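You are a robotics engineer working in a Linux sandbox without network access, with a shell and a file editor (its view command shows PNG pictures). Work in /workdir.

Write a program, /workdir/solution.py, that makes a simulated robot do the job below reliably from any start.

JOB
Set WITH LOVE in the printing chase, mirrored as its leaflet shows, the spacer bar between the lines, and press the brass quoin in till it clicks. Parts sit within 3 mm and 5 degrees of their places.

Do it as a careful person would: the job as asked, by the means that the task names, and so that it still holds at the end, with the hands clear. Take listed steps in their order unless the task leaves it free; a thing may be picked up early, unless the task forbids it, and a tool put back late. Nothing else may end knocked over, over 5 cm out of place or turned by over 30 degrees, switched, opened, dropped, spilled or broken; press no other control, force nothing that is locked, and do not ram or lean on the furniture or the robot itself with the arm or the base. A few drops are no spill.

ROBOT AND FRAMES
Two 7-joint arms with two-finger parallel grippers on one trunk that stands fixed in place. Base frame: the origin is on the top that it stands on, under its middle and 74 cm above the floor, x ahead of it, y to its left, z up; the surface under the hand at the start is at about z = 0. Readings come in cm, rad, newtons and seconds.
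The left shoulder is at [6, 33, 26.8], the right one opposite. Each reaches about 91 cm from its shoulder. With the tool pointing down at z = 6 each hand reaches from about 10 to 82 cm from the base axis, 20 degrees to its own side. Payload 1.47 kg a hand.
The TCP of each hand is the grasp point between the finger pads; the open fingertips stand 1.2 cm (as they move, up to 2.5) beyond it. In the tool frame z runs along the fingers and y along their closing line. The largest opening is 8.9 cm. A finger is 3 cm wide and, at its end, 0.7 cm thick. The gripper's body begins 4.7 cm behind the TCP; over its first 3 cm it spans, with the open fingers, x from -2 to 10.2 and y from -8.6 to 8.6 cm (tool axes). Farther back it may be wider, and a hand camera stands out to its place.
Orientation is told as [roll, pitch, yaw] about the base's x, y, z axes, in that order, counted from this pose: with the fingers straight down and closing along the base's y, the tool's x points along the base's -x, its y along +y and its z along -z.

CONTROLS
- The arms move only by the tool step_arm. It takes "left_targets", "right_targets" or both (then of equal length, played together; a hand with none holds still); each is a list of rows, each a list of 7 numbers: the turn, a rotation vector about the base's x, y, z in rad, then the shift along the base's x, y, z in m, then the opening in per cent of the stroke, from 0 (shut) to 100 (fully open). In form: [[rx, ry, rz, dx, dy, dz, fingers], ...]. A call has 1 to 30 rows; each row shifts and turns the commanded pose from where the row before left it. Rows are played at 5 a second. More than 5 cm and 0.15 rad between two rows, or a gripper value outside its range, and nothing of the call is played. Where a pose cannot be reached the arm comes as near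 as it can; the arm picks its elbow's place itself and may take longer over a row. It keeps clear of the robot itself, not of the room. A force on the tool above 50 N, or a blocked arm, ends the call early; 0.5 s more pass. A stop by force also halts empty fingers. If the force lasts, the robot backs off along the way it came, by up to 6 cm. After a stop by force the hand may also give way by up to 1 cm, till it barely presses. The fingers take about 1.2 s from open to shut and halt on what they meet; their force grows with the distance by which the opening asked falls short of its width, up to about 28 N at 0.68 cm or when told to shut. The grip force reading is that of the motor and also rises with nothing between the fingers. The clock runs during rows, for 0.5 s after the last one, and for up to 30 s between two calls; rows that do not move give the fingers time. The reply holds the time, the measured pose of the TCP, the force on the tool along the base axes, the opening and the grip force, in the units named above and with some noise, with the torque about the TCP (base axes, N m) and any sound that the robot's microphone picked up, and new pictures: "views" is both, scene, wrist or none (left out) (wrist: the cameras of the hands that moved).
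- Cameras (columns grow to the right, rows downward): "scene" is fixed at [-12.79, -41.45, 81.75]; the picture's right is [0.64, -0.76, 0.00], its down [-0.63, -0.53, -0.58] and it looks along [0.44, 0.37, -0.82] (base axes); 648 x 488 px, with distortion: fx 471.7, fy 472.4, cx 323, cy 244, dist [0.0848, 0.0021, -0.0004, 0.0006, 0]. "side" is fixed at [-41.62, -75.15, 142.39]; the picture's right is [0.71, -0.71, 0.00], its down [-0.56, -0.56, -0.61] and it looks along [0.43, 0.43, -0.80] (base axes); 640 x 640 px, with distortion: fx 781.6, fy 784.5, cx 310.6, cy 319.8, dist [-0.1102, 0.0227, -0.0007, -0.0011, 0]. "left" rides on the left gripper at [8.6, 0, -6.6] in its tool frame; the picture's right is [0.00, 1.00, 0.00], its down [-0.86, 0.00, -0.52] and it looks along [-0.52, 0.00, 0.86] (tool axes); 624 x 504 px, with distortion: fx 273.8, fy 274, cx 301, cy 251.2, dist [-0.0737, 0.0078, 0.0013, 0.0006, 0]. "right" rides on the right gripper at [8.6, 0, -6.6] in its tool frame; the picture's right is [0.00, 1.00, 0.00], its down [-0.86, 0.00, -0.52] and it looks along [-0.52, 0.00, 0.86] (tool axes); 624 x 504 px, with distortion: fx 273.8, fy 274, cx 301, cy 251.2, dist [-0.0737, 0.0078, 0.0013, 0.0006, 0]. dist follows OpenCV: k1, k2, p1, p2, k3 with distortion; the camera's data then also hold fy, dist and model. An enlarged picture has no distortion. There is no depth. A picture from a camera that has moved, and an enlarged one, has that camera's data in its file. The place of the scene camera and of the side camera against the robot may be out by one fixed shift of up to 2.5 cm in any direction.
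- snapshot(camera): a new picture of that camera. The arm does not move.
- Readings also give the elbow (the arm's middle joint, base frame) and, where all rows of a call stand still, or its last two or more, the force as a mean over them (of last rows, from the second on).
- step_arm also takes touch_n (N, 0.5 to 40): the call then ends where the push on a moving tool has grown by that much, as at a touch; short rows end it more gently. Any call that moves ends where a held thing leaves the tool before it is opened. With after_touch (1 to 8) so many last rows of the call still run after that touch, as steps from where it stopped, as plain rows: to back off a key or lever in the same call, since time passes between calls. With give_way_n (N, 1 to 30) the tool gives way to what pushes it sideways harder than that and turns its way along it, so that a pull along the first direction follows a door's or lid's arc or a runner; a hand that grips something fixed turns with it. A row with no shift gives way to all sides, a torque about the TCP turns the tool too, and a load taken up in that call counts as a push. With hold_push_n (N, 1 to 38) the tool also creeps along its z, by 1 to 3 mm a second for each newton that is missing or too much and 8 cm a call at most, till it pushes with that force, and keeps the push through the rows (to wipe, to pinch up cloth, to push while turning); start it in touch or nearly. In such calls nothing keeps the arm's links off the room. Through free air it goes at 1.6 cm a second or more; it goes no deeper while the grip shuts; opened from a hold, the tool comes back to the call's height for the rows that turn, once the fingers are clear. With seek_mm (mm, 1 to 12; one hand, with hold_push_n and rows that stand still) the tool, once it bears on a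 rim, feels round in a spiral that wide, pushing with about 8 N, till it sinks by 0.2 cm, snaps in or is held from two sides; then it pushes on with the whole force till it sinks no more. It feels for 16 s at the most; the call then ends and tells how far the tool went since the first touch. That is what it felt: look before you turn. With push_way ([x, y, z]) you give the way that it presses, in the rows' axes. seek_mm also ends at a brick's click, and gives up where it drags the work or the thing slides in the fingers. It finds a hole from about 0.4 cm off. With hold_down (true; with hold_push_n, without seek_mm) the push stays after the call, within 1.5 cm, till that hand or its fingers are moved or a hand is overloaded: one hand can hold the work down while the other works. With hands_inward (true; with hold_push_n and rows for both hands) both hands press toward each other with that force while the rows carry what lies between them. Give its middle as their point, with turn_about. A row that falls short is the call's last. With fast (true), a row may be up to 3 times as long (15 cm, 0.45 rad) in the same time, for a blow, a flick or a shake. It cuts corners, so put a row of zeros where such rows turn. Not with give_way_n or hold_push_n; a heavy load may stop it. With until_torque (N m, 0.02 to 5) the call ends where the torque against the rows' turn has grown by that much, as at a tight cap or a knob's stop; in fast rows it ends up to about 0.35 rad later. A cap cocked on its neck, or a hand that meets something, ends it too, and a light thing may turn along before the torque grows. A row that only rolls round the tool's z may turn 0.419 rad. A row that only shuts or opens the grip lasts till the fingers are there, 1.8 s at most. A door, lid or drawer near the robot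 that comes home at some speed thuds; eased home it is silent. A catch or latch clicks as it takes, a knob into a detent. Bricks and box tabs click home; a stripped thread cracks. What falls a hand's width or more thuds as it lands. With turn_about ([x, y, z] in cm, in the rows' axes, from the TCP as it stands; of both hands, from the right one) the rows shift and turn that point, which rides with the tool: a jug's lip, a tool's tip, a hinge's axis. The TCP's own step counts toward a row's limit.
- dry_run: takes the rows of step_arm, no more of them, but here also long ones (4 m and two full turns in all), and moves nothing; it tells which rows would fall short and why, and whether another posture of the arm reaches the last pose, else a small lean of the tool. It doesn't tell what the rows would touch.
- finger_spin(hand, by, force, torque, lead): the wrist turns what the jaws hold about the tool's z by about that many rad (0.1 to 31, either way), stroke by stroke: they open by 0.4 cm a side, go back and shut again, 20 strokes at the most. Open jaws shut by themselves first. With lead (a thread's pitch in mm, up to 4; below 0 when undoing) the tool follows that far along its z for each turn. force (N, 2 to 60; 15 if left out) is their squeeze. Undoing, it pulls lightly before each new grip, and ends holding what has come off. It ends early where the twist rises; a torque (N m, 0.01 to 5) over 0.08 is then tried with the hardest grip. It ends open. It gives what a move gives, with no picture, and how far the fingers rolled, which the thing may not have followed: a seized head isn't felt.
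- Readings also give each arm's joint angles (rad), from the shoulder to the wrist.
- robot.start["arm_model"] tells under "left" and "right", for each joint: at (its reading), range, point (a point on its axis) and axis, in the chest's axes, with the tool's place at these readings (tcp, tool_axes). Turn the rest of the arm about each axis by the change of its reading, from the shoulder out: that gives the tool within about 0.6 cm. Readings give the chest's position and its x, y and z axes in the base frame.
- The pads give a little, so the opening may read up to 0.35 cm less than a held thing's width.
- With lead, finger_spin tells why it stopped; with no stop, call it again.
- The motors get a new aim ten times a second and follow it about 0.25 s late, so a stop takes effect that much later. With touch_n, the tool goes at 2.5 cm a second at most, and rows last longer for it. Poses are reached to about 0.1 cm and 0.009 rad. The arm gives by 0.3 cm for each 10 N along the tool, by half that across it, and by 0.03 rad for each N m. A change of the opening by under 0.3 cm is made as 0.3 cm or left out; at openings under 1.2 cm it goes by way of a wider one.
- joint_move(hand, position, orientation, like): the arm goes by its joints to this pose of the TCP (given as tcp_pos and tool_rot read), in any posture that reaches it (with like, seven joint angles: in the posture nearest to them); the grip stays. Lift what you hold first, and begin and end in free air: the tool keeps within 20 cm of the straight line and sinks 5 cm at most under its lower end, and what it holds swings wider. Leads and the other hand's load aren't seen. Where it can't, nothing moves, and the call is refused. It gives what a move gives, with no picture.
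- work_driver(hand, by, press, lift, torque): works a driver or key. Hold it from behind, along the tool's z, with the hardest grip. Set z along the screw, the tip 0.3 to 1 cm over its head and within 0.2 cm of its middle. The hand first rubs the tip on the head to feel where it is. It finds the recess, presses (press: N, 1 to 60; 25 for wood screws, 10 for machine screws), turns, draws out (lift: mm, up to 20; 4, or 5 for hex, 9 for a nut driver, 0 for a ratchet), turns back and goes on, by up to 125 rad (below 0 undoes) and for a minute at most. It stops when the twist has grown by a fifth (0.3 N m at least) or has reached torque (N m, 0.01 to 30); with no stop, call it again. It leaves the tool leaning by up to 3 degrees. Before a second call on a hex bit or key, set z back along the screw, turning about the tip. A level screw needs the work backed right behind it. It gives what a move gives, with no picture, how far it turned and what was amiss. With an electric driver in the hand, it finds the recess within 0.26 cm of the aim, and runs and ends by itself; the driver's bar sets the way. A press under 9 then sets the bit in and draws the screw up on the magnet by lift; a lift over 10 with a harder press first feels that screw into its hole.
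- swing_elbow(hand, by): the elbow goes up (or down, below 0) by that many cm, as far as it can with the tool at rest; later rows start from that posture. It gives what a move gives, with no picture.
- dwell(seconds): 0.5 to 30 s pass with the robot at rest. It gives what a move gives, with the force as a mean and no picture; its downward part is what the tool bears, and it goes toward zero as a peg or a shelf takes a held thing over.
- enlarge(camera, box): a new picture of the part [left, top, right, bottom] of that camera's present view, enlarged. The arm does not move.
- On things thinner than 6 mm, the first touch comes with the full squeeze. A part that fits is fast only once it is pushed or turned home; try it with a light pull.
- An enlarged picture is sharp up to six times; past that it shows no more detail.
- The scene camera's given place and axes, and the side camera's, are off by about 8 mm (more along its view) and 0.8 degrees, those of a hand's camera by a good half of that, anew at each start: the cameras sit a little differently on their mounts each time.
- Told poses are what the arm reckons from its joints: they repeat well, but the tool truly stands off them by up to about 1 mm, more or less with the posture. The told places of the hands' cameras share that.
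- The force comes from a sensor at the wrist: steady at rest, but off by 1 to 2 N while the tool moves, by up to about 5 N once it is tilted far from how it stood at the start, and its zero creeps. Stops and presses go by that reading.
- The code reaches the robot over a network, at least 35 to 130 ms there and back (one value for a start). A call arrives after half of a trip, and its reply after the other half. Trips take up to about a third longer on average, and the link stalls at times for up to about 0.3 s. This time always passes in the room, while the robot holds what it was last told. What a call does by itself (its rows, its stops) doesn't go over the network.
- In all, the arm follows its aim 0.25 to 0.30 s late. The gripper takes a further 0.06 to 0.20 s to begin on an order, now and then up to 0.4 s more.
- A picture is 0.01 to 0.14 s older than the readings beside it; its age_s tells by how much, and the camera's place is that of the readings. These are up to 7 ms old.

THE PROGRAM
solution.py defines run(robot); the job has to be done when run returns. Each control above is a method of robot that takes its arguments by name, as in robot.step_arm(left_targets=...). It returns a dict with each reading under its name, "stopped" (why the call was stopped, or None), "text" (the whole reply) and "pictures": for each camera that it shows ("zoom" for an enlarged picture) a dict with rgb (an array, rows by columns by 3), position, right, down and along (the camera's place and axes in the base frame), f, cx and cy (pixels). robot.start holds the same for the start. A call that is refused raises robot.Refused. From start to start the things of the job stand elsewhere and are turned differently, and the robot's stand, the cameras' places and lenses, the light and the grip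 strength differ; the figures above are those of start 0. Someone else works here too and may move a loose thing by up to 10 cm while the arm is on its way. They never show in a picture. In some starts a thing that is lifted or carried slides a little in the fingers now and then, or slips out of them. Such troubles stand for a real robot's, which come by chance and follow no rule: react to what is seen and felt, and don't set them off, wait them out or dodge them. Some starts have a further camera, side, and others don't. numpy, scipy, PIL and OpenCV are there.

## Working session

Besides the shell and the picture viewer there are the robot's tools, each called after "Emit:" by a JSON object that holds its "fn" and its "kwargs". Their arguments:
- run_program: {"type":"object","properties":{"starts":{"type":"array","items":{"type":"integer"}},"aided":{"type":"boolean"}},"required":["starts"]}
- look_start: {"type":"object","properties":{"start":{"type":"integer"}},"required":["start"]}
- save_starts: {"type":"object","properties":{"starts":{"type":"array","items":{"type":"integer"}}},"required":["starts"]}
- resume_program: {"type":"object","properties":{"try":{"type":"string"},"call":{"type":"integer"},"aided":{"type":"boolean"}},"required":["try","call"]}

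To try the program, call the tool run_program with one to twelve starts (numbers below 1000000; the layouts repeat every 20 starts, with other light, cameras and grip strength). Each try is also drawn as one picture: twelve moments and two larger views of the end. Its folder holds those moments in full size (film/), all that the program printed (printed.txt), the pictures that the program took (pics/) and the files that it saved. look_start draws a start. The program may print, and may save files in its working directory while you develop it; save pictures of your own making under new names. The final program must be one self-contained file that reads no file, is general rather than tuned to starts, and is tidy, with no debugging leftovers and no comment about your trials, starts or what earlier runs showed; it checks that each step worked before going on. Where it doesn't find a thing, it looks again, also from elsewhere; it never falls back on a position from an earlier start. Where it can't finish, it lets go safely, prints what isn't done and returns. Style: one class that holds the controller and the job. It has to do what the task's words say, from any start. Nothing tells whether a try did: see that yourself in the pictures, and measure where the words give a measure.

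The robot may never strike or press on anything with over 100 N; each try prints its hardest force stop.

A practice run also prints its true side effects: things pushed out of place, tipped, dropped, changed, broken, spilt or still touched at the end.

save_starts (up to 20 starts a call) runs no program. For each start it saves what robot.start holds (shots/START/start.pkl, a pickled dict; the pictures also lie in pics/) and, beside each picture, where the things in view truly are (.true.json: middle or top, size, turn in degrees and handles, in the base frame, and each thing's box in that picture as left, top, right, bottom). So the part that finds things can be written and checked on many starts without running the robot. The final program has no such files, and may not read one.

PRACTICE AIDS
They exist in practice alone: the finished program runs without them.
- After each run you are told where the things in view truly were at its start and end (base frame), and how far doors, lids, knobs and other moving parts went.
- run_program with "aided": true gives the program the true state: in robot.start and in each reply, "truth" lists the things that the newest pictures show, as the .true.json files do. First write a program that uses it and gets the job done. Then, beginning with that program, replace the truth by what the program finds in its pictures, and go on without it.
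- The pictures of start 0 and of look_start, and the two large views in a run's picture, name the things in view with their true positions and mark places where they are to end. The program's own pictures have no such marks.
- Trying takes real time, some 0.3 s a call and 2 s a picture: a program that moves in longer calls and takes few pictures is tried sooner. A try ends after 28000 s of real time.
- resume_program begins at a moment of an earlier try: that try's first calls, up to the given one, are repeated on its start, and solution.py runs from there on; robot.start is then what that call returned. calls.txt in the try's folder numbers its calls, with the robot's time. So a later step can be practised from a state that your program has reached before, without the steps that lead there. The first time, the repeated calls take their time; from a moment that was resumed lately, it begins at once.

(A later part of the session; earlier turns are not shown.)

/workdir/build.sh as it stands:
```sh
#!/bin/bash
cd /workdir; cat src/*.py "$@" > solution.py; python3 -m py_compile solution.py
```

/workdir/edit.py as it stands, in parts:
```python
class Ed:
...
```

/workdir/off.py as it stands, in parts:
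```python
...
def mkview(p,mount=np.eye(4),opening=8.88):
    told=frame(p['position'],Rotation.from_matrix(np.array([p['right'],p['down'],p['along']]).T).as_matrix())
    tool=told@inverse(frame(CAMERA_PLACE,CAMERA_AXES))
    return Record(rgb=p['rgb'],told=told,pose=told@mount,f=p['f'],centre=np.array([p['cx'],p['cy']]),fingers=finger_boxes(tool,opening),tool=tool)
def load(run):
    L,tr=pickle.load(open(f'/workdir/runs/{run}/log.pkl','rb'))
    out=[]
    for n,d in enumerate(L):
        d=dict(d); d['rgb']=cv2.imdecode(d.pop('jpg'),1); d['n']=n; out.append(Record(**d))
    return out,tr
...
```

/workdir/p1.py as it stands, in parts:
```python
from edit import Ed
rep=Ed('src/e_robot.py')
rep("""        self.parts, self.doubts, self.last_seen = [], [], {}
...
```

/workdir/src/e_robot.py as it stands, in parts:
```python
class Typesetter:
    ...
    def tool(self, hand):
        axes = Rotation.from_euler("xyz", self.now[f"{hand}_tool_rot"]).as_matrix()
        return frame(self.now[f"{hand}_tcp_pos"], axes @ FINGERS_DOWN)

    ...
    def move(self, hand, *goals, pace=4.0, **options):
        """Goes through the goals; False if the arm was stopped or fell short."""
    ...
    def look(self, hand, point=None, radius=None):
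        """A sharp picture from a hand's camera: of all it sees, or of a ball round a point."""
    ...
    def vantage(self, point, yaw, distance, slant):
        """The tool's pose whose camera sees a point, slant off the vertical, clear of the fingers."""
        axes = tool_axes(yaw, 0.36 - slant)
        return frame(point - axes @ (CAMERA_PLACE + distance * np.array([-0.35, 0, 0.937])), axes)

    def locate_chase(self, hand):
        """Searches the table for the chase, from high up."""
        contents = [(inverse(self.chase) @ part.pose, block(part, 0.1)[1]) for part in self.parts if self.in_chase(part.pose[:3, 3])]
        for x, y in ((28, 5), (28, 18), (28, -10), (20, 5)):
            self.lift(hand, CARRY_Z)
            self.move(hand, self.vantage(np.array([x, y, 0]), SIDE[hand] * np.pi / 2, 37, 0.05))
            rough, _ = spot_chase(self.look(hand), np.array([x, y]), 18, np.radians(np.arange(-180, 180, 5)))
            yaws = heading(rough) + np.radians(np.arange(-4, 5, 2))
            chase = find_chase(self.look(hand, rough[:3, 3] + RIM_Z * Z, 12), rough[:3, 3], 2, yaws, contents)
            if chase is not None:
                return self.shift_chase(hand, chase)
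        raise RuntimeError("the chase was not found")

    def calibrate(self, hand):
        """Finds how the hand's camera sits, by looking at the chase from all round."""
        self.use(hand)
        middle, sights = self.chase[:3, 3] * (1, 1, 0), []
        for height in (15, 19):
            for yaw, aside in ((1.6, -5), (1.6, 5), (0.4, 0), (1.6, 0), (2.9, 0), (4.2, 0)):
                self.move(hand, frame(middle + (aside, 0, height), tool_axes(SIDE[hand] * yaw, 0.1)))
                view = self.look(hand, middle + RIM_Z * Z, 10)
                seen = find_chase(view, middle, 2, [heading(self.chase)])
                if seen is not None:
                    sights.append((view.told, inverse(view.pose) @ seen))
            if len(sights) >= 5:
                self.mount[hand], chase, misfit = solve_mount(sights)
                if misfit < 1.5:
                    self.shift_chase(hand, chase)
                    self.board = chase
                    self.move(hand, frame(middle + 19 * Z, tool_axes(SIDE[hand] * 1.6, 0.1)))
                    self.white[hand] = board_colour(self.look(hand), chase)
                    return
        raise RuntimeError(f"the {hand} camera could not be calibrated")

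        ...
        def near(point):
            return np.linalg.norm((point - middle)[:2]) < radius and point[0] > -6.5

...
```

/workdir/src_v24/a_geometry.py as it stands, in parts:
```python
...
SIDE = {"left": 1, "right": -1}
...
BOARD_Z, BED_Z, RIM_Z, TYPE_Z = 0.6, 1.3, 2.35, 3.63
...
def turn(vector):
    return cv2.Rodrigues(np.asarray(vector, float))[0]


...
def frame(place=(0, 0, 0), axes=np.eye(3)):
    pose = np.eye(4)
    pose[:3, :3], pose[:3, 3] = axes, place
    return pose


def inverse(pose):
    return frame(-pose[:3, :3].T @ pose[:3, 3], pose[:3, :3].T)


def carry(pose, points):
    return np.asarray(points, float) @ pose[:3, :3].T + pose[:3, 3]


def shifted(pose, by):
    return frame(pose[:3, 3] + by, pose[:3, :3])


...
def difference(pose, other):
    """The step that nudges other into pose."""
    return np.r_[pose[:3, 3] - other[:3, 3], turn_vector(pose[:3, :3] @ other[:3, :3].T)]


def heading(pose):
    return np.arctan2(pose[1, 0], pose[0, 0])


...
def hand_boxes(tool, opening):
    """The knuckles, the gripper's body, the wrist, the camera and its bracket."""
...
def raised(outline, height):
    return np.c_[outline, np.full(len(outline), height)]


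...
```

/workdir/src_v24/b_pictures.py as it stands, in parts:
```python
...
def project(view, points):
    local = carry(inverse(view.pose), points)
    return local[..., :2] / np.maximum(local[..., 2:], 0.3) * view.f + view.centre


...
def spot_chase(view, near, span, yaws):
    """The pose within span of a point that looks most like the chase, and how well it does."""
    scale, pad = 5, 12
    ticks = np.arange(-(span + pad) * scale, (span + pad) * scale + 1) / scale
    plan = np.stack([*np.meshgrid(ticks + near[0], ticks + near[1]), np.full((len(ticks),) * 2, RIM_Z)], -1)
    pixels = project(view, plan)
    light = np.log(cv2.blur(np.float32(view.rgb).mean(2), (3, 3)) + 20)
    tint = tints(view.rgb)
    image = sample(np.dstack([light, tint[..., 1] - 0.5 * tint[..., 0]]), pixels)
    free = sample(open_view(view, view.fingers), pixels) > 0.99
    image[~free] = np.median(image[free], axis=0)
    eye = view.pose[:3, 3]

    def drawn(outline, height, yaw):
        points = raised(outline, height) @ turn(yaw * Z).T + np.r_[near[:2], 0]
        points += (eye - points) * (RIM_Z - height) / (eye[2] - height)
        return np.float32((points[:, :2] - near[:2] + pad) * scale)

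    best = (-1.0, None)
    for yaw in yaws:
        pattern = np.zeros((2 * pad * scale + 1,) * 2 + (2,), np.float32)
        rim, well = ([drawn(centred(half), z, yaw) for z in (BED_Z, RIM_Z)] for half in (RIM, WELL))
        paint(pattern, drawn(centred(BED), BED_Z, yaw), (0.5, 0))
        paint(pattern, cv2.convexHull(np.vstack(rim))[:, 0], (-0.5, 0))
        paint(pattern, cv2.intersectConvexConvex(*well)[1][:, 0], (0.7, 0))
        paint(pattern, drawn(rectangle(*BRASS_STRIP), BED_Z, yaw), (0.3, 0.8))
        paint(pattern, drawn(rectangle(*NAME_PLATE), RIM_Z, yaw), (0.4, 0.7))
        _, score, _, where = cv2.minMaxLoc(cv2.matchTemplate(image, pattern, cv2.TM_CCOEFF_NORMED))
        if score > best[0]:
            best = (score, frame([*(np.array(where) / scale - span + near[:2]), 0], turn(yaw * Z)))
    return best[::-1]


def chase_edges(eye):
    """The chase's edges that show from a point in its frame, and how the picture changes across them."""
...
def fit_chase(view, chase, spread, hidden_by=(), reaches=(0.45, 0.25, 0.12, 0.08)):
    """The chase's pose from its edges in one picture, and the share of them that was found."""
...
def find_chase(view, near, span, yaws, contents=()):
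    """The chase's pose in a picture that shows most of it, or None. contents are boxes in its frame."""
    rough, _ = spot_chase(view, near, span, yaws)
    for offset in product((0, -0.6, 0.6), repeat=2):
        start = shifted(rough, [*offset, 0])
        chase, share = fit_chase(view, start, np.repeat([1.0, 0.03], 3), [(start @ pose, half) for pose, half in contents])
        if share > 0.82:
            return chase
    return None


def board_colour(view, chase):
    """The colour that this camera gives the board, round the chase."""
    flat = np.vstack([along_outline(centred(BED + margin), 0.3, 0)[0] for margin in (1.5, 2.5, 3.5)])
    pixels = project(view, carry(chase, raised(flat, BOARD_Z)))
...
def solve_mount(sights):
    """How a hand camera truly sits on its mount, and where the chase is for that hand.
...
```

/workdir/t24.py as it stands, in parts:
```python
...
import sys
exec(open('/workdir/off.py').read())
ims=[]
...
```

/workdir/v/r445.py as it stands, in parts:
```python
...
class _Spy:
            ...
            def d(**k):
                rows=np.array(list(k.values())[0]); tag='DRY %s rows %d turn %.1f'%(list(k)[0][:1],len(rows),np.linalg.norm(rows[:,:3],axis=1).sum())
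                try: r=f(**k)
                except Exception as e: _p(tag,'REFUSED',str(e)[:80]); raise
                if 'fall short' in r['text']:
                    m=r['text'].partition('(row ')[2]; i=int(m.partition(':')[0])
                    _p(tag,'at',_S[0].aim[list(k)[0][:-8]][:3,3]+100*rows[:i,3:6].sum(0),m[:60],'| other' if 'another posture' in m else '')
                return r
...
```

```bash
cd /workdir; cat > t25.py <<'E'
"""calibration views of a plain run"""
import sys
exec(open('/workdir/off.py').read())
run=sys.argv[1]; mid=np.array([float(sys.argv[2]),float(sys.argv[3]),0]); ims=[]
for f in sorted(glob.glob(f'runs/{run}/pics/*zoom.png'))[-12:]:
    p=json.load(open(f[:-3]+'json')); p['rgb']=cv2.imread(f)[...,::-1].copy()
    v=mkview(p); v.fingers+=hand_boxes(v.tool,8.88)[:1]
    rough,sc=spot_chase(v,mid,2,[-np.pi/2]); out=[]
    for offset in product((0,-0.6,0.6),repeat=2):
        ch,share=fit_chase(v,shifted(rough,[*offset,0]),np.repeat([1.0,0.03],3)); out.append((share,ch))
    share,ch=max(out,key=lambda o:o[0])
    print(f[-12:-9],v.tool[:3,3].round(1),'rough',rough[:2,3],'%.2f'%sc,'shares',np.round([o[0] for o in out],2),ch[:3,3].round(2))
    im=v.rgb.copy()
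    for q in project(v,carry(ch,chase_edges(carry(inverse(ch),v.pose[:3,3]))[0])): cv2.circle(im,tuple(np.int32(np.round(q))),1,(255,0,0),-1)
    ims.append(cv2.resize(im,(468,378),interpolation=cv2.INTER_AREA))
cv2.imwrite('v/s.png',np.vstack([np.hstack(ims[i:i+4]) for i in range(0,len(ims),4)])[...,::-1])
E
python t25.py 033_start606 30 8
```

```text
067 [25.   8.1 14.6] rough [29.2  8. ] 0.46 shares [0.35 0.25 0.3  0.21 0.14 0.19 0.33 0.56 0.69] [29.98  8.15 -1.5 ]
070 [35.   8.  14.7] rough [29.8  8. ] 0.27 shares [0.42 0.39 0.36 0.25 0.19 0.2  0.33 0.19 0.43] [30.39  8.12 -0.75]
072 [29.9  8.  14.7] rough [28.8  9. ] 0.52 shares [0.37 0.34 0.37 0.39 0.33 0.37 0.39 0.94 0.34] [29.95  8.04 -1.73]
075 [29.8  8.  14.7] rough [29.4  8. ] 0.39 shares [0.31 0.26 0.26 0.26 0.21 0.2  0.34 0.48 1.  ] [29.94  8.18 -1.74]
077 [29.9  8.  14.7] rough [31.2  7.6] 0.30 shares [0.35 0.23 0.3  0.49 0.33 0.56 0.38 0.29 0.35] [30.1   8.08 -1.18]
080 [30.   8.1 14.7] rough [30.   6.8] 0.41 shares [0.39 0.38 0.51 0.38 0.38 0.38 0.45 0.45 0.6 ] [30.39  7.72 -1.16]
083 [25.   8.  18.7] rough [29.2  8.2] 0.47 shares [0.39 0.41 0.47 0.29 0.15 0.35 0.51 0.29 0.92] [29.98  8.19 -1.72]
085 [34.9  8.  18.6] rough [29.8  8.2] 0.33 shares [0.46 0.31 0.4  0.28 0.23 0.29 0.45 0.42 0.45] [29.88  8.13 -0.78]
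087 [29.9  8.  18.7] rough [29.   7.6] 0.56 shares [0.32 0.23 0.32 0.32 0.26 0.37 0.51 0.4  0.51] [29.84  7.8  -0.46]
090 [29.8  8.  18.7] rough [29.4  8.2] 0.40 shares [0.46 0.37 0.53 0.28 0.2  0.38 1.   0.4  1.  ] [29.95  8.18 -1.73]
092 [29.8  8.1 18.7] rough [30.   7.6] 0.31 shares [0.38 0.34 0.37 0.43 0.29 0.43 0.33 0.34 0.54] [30.12  8.07 -1.34]
095 [29.8  8.1 18.7] rough [30.   6.8] 0.44 shares [0.37 0.33 0.5  0.31 0.24 0.3  0.45 0.29 0.59] [30.38  7.65 -0.96]
```

View /workdir/v/s.png

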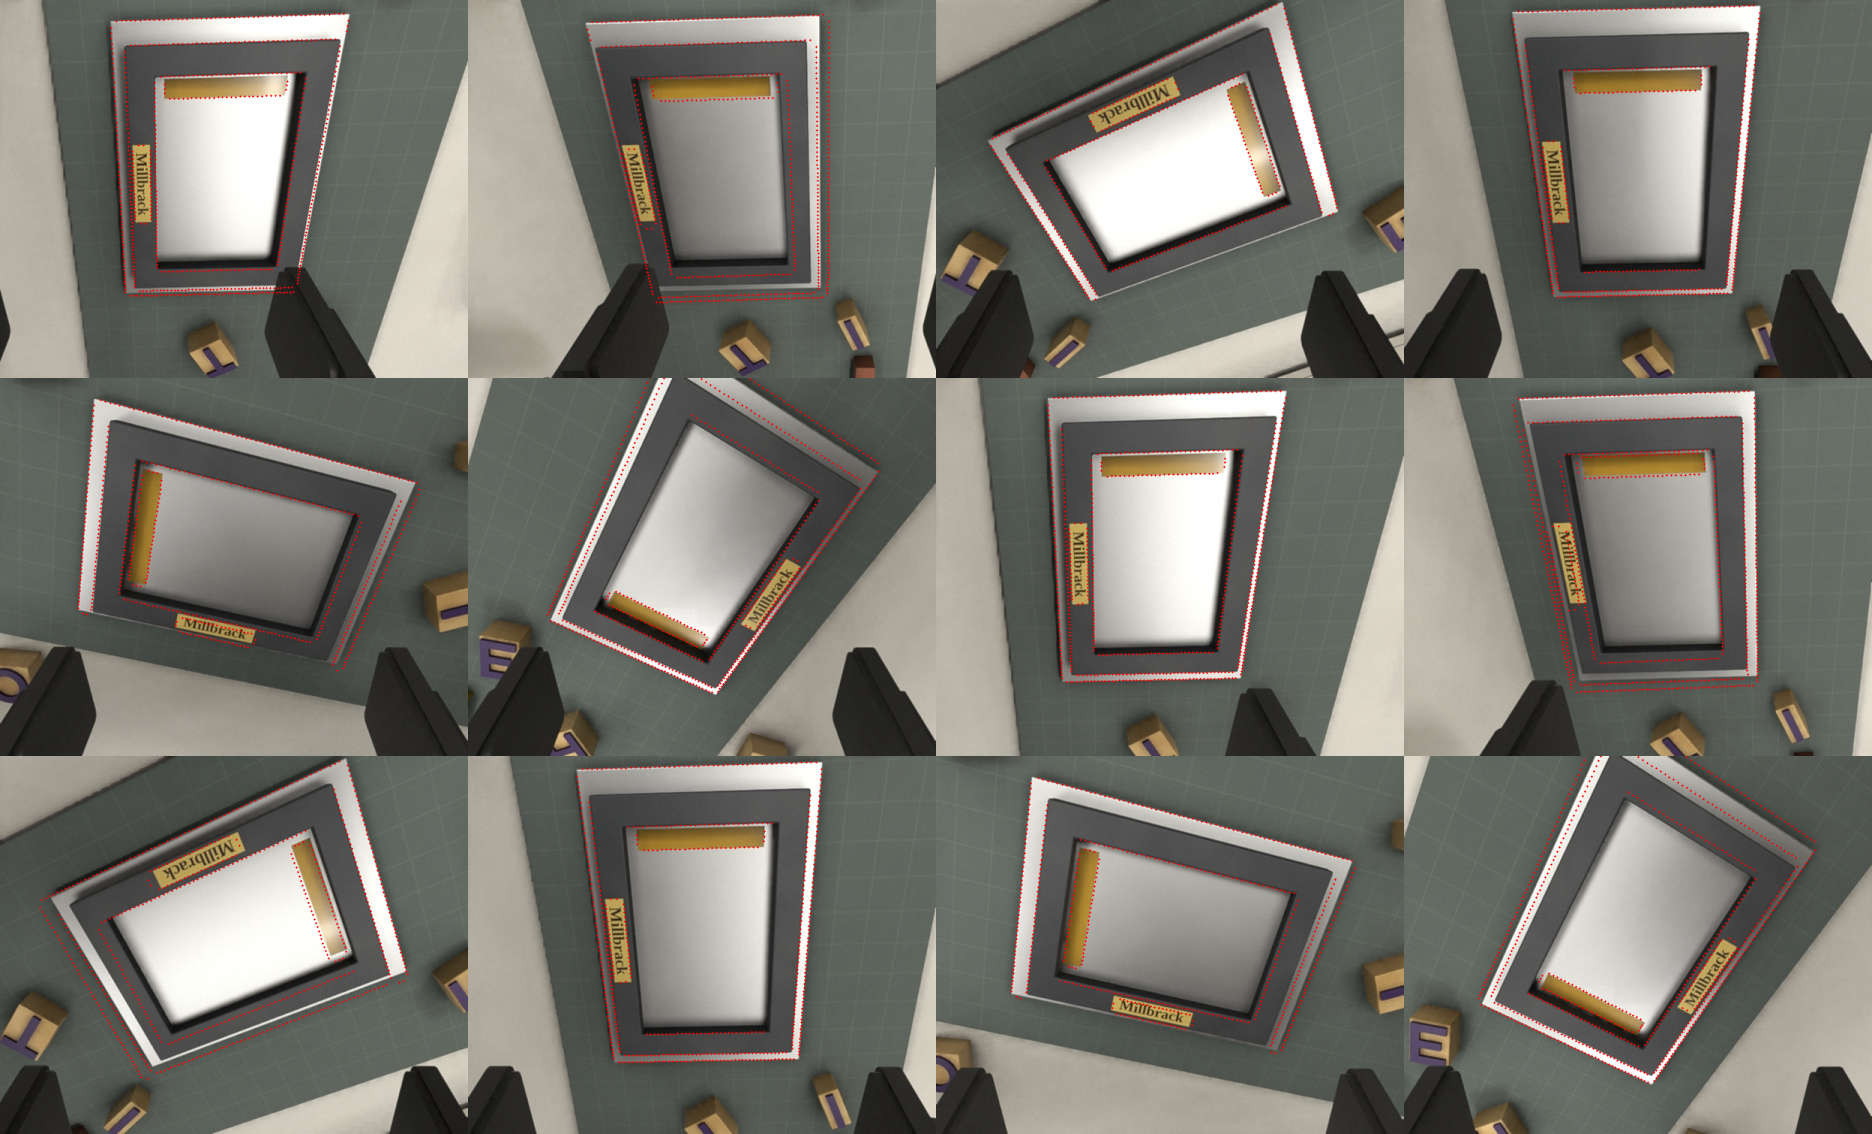

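```bash
cd /workdir; python - <<'E'
from edit import Ed
rep=Ed('src/b_pictures.py')
rep('''    """The pose within span of a point that looks most like the chase, and how well it does."""''',
    '''    """The pose within span of a point, and level with it, that looks most like the chase."""''')
rep('''np.full((len(ticks),) * 2, RIM_Z)], -1)''','''np.full((len(ticks),) * 2, RIM_Z + near[2])], -1)''')
rep('''    eye = view.pose[:3, 3]

    def drawn(outline, height, yaw):
        points = raised(outline, height) @ turn(yaw * Z).T + np.r_[near[:2], 0]
        points += (eye - points) * (RIM_Z - height) / (eye[2] - height)
        return np.float32((points[:, :2] - near[:2] + pad) * scale)
''','''    eye = view.pose[:3, 3] - near

    def drawn(outline, height, yaw):
        points = raised(outline, height) @ turn(yaw * Z).T
        points += (eye - points) * (RIM_Z - height) / (eye[2] - height)
        return np.float32((points[:, :2] + pad) * scale)
''')
rep('''            best = (score, frame([*(np.array(where) / scale - span + near[:2]), 0], turn(yaw * Z)))
    return best[::-1]
''','''            best = (score, frame(near + (*(np.array(where) / scale - span), 0), turn(yaw * Z)))
    return best[1]
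''')
rep('''    """The chase's pose in a picture that shows most of it, or None. contents are boxes in its frame."""
    rough, _ = spot_chase(view, near, span, yaws)
    for offset in product((0, -0.6, 0.6), repeat=2):
        start = shifted(rough, [*offset, 0])
        chase, share = fit_chase(view, start, np.repeat([1.0, 0.03], 3), [(start @ pose, half) for pose, half in contents])
        if share > 0.82:
            return chase
    return None
''','''    """The chase's pose in a picture that shows most of it, or None. contents are boxes in its frame.

    To a camera that is not yet calibrated, the chase may seem to lie too high or too low.
    """
    for level in (0, -1, 1, -2, 2, -3, 3):
        rough = spot_chase(view, np.array([*near[:2], level]), span, yaws)
        for offset in product((0, -0.6, 0.6), repeat=2):
            start = shifted(rough, [*offset, 0])
            chase, share = fit_chase(view, start, np.repeat([1.0, 0.03], 3), [(start @ pose, half) for pose, half in contents])
            if share > 0.82:
                return chase
    return None
''')
rep=Ed('src/e_robot.py')
rep('''            self.move(hand, self.vantage(np.array([x, y, 0]), SIDE[hand] * np.pi / 2, 37, 0.05))
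            rough, _ = spot_chase(self.look(hand), np.array([x, y]), 18, np.radians(np.arange(-180, 180, 5)))
''','''            self.move(hand, self.vantage(spot, SIDE[hand] * np.pi / 2, 37, 0.05))
            rough = spot_chase(self.look(hand), spot, 18, np.radians(np.arange(-180, 180, 5)))
''')
rep('''        for x, y in ((28, 5), (28, 18), (28, -10), (20, 5)):''','''        for spot in np.array([(28, 5, 0), (28, 18, 0), (28, -10, 0), (20, 5, 0)]):''')
rep('''rough[:3, 3], 2, yaws, contents)''','''rough[:3, 3], 3, yaws, contents)''')
rep('''seen = find_chase(view, middle, 2, [heading(self.chase)])''','''seen = find_chase(view, middle, 3, [heading(self.chase)])''')
E
cat > t26.py <<'E'
"""calibration with made-up mount errors"""
import sys,time
exec(open('/workdir/off.py').read())
rng=np.random.default_rng(int(sys.argv[1]))
for run in sys.argv[2:]:
    L,_=load(run); true=[v for v in L if v.by[0]=='scan' and v.t>110][0].board
    for hand in SIDE:
        V=[v for v in L if v.by[0]=='calibrate' and v.hand==hand and v.point is not None][:6]
        w=[v for v in L if v.hand==hand and v.white is not None][0]; M=inverse(w.told)@w.pose
        out=[]
        for k in range(2):
            E=frame(rng.normal(size=3)*(0.8,0.8,1.6),turn(rng.normal(size=3)*0.016)); t=time.time(); S=[]
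            for v in V:
                u=Record(**vars(v)); u.told=u.pose=v.told@M@inverse(E)
                seen=find_chase(u,true[:3,3]*(1,1,0),3,[heading(true)+0.01])
                if seen is not None: S.append((u.told,inverse(u.pose)@seen))
            if len(S)<3: out.append('E %s n %d FAIL'%(E[:3,3].round(1),len(S))); continue
            m,c,mis=solve_mount(S); d=difference(m,E)
            out.append('E %s n %d mis %.1f err %.2f/%.3f %.0fs'%(E[:3,3].round(1),len(S),mis,np.linalg.norm(d[:3]),np.linalg.norm(d[3:]),time.time()-t))
        if hand=='left':
            A=[v for v in L if v.by[0]=='locate_chase'][:2]; E=frame(rng.normal(size=3)*(0.8,0.8,1.6),turn(rng.normal(size=3)*0.016))
            for v in A: v.pose=v.told@M@inverse(E)
            r=spot_chase(A[0],np.array([28,5,0]),18,np.radians(np.arange(-180,180,5)))
            c=find_chase(A[1],r[:3,3],3,heading(r)+np.radians(np.arange(-4,5,2)))
            out.append('locate E %s %s'%(E[:3,3].round(1),None if c is None else (c[:3,3]-true[:3,3]).round(1)))
        print(run[-3:],hand[0],'M',M[:3,3].round(1),' | '.join(out),flush=True)
E
sed -i 's/rough,sc=spot_chase(v,mid,2,\[-np.pi\/2\]); out=\[\]/print(f[-12:-9],(lambda c:c if c is None else c[:3,3])(find_chase(v,mid,3,[-np.pi\/2]))); continue/; $d' t25.py; python t25.py 033_start606 30 8
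(python t26.py 1 032_start460 032_start461 032_start463 032_start465 > /tmp/a.txt 2>&1 &) ; python t26.py 2 032_start466 032_start472 032_start473 032_start478; sleep 8; cat /tmp/a.txt
```

```text
067 [29.977  8.168 -1.687]
070 [29.937  8.182 -1.73 ]
072 [29.949  8.04  -1.729]
075 [29.943  8.182 -1.738]
077 [30.093  8.185 -1.712]
080 [30.145  8.03  -1.719]
083 [29.979  8.188 -1.716]
085 [29.941  8.205 -1.769]
087 [29.903  8.068 -1.736]
090 [29.947  8.185 -1.735]
092 [30.1    8.166 -1.744]
095 [30.105  8.023 -1.714]
466 l M [-0.2 -0.5  0.2] E [ 0.2 -0.4 -0.7] n 6 mis 0.3 err 0.03/0.004 2s | E [-0.3  0.6  0.4] n 6 mis 0.3 err 0.04/0.003 1s | locate E [-0.3 -0.6  0.7] [0.  0.4 0.8]
466 r M [ 0.1 -0.3 -0.5] E [ 0.1 -0.7  1.3] n 6 mis 0.4 err 0.02/0.002 3s | E [-0.8  0.6  3.3] n 6 mis 0.4 err 0.02/0.005 9s
472 l M [-0.3 -0.1 -0.8] E [0.7 0.1 1.7] n 6 mis 0.3 err 0.03/0.001 6s | E [-0.1  0.7 -1.8] n 6 mis 0.2 err 0.02/0.003 11s | locate E [-0.6 -0.9 -0.9] [-0.7  1.8 -0.7]
472 r M [-0.1 -0.3  0.1] E [-1.5  0.9  1.7] n 6 mis 0.3 err 0.03/0.005 1s | E [0.1 0.8 3.8] n 6 mis 0.2 err 0.01/0.002 14s
473 l M [-0.2  0.3 -0.2] E [ 0.5 -0.2 -0.3] n 6 mis 0.3 err 0.05/0.006 1s | E [-1.2 -1.9  1.9] n 6 mis 0.3 err 0.08/0.004 12s | locate E [-0.6  0.4 -0.1] [-0.6 -1.1 -0.3]
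473 r M [ 0.6  0.  -0.9] E [ 0.3  0.3 -0.4] n 6 mis 0.3 err 0.01/0.001 1s | E [-0.6 -0.1 -1.4] n 6 mis 0.2 err 0.07/0.005 2s
478 l M [-0.1  0.1  0.8] E [ 1.1 -0.5  0.2] n 6 mis 0.4 err 0.03/0.002 1s | E [-0.3 -0.6 -1.1] n 6 mis 0.4 err 0.04/0.002 2s | locate E [0.3 0.7 1. ] [0.5 0.6 0.7]
478 r M [-0.1 -0.4 -0.5] E [ 1.5 -0.8  1.5] n 6 mis 0.3 err 0.03/0.004 1s | E [ 0.7 -0.1 -1.5] n 6 mis 0.2 err 0.03/0.002 2s
460 l M [-0.1 -0.2 -0.6] E [0.3 0.7 0.5] n 6 mis 0.4 err 0.02/0.003 1s | E [-0.4  0.5  0.6] n 6 mis 0.4 err 0.04/0.004 1s | locate E [-0.6 -0.1 -0.8] [-0.7  0.7 -0.8]
460 r M [0.3 0.1 0. ] E [-0.6 -0.2  0. ] n 6 mis 0.2 err 0.02/0.002 1s | E [-2.2 -1.5 -0.3] n 6 mis 0.2 err 0.01/0.001 1s
461 l M [0.1 0.1 0.1] E [ 1.7 -0.9 -0.6] n 6 mis 0.3 err 0.03/0.003 1s | E [-0.4 -1.3  0.3] n 6 mis 0.2 err 0.00/0.002 1s | locate E [-0.1 -0.8 -0.2] [-0.3  0.8 -0. ]
461 r M [ 0.3  0.1 -0.5] E [0.5 0.7 0.5] n 6 mis 0.3 err 0.04/0.003 1s | E [ 0.7 -0.9  1.5] n 6 mis 0.2 err 0.04/0.002 6s
463 l M [ 0.   0.4 -0.1] E [ 0.   0.2 -1.6] n 6 mis 0.3 err 0.03/0.004 4s | E [ 0.2  0.6 -2.6] n 6 mis 0.4 err 0.04/0.002 10s | locate E [-0.6  0.6  0.4] [-1.1 -0.3  0.2]
463 r M [ 0.1  0.2 -0.8] E [-0.1 -0.4  1.2] n 6 mis 0.3 err 0.01/0.002 1s | E [ 0.7  0.5 -1. ] n 6 mis 0.3 err 0.01/0.003 3s
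465 l M [ 0.4 -0.1 -0.1] E [ 0.7  0.2 -0.2] n 6 mis 0.4 err 0.10/0.011 1s | E [-0.1  0.  -2.3] n 6 mis 0.4 err 0.04/0.004 7s | locate E [-0.1  0.5  2. ] [-0.7 -0.8  1.6]
465 r M [ 0.3  0.1 -0.3] E [ 1.4 -0.1 -1.1] n 6 mis 0.4 err 0.03/0.004 3s | E [ 0.   0.  -1.1] n 6 mis 0.4 err 0.06/0.004 4s
```

```bash
cd /workdir; ./build.sh devlog.py
```

```text
(no output)
```

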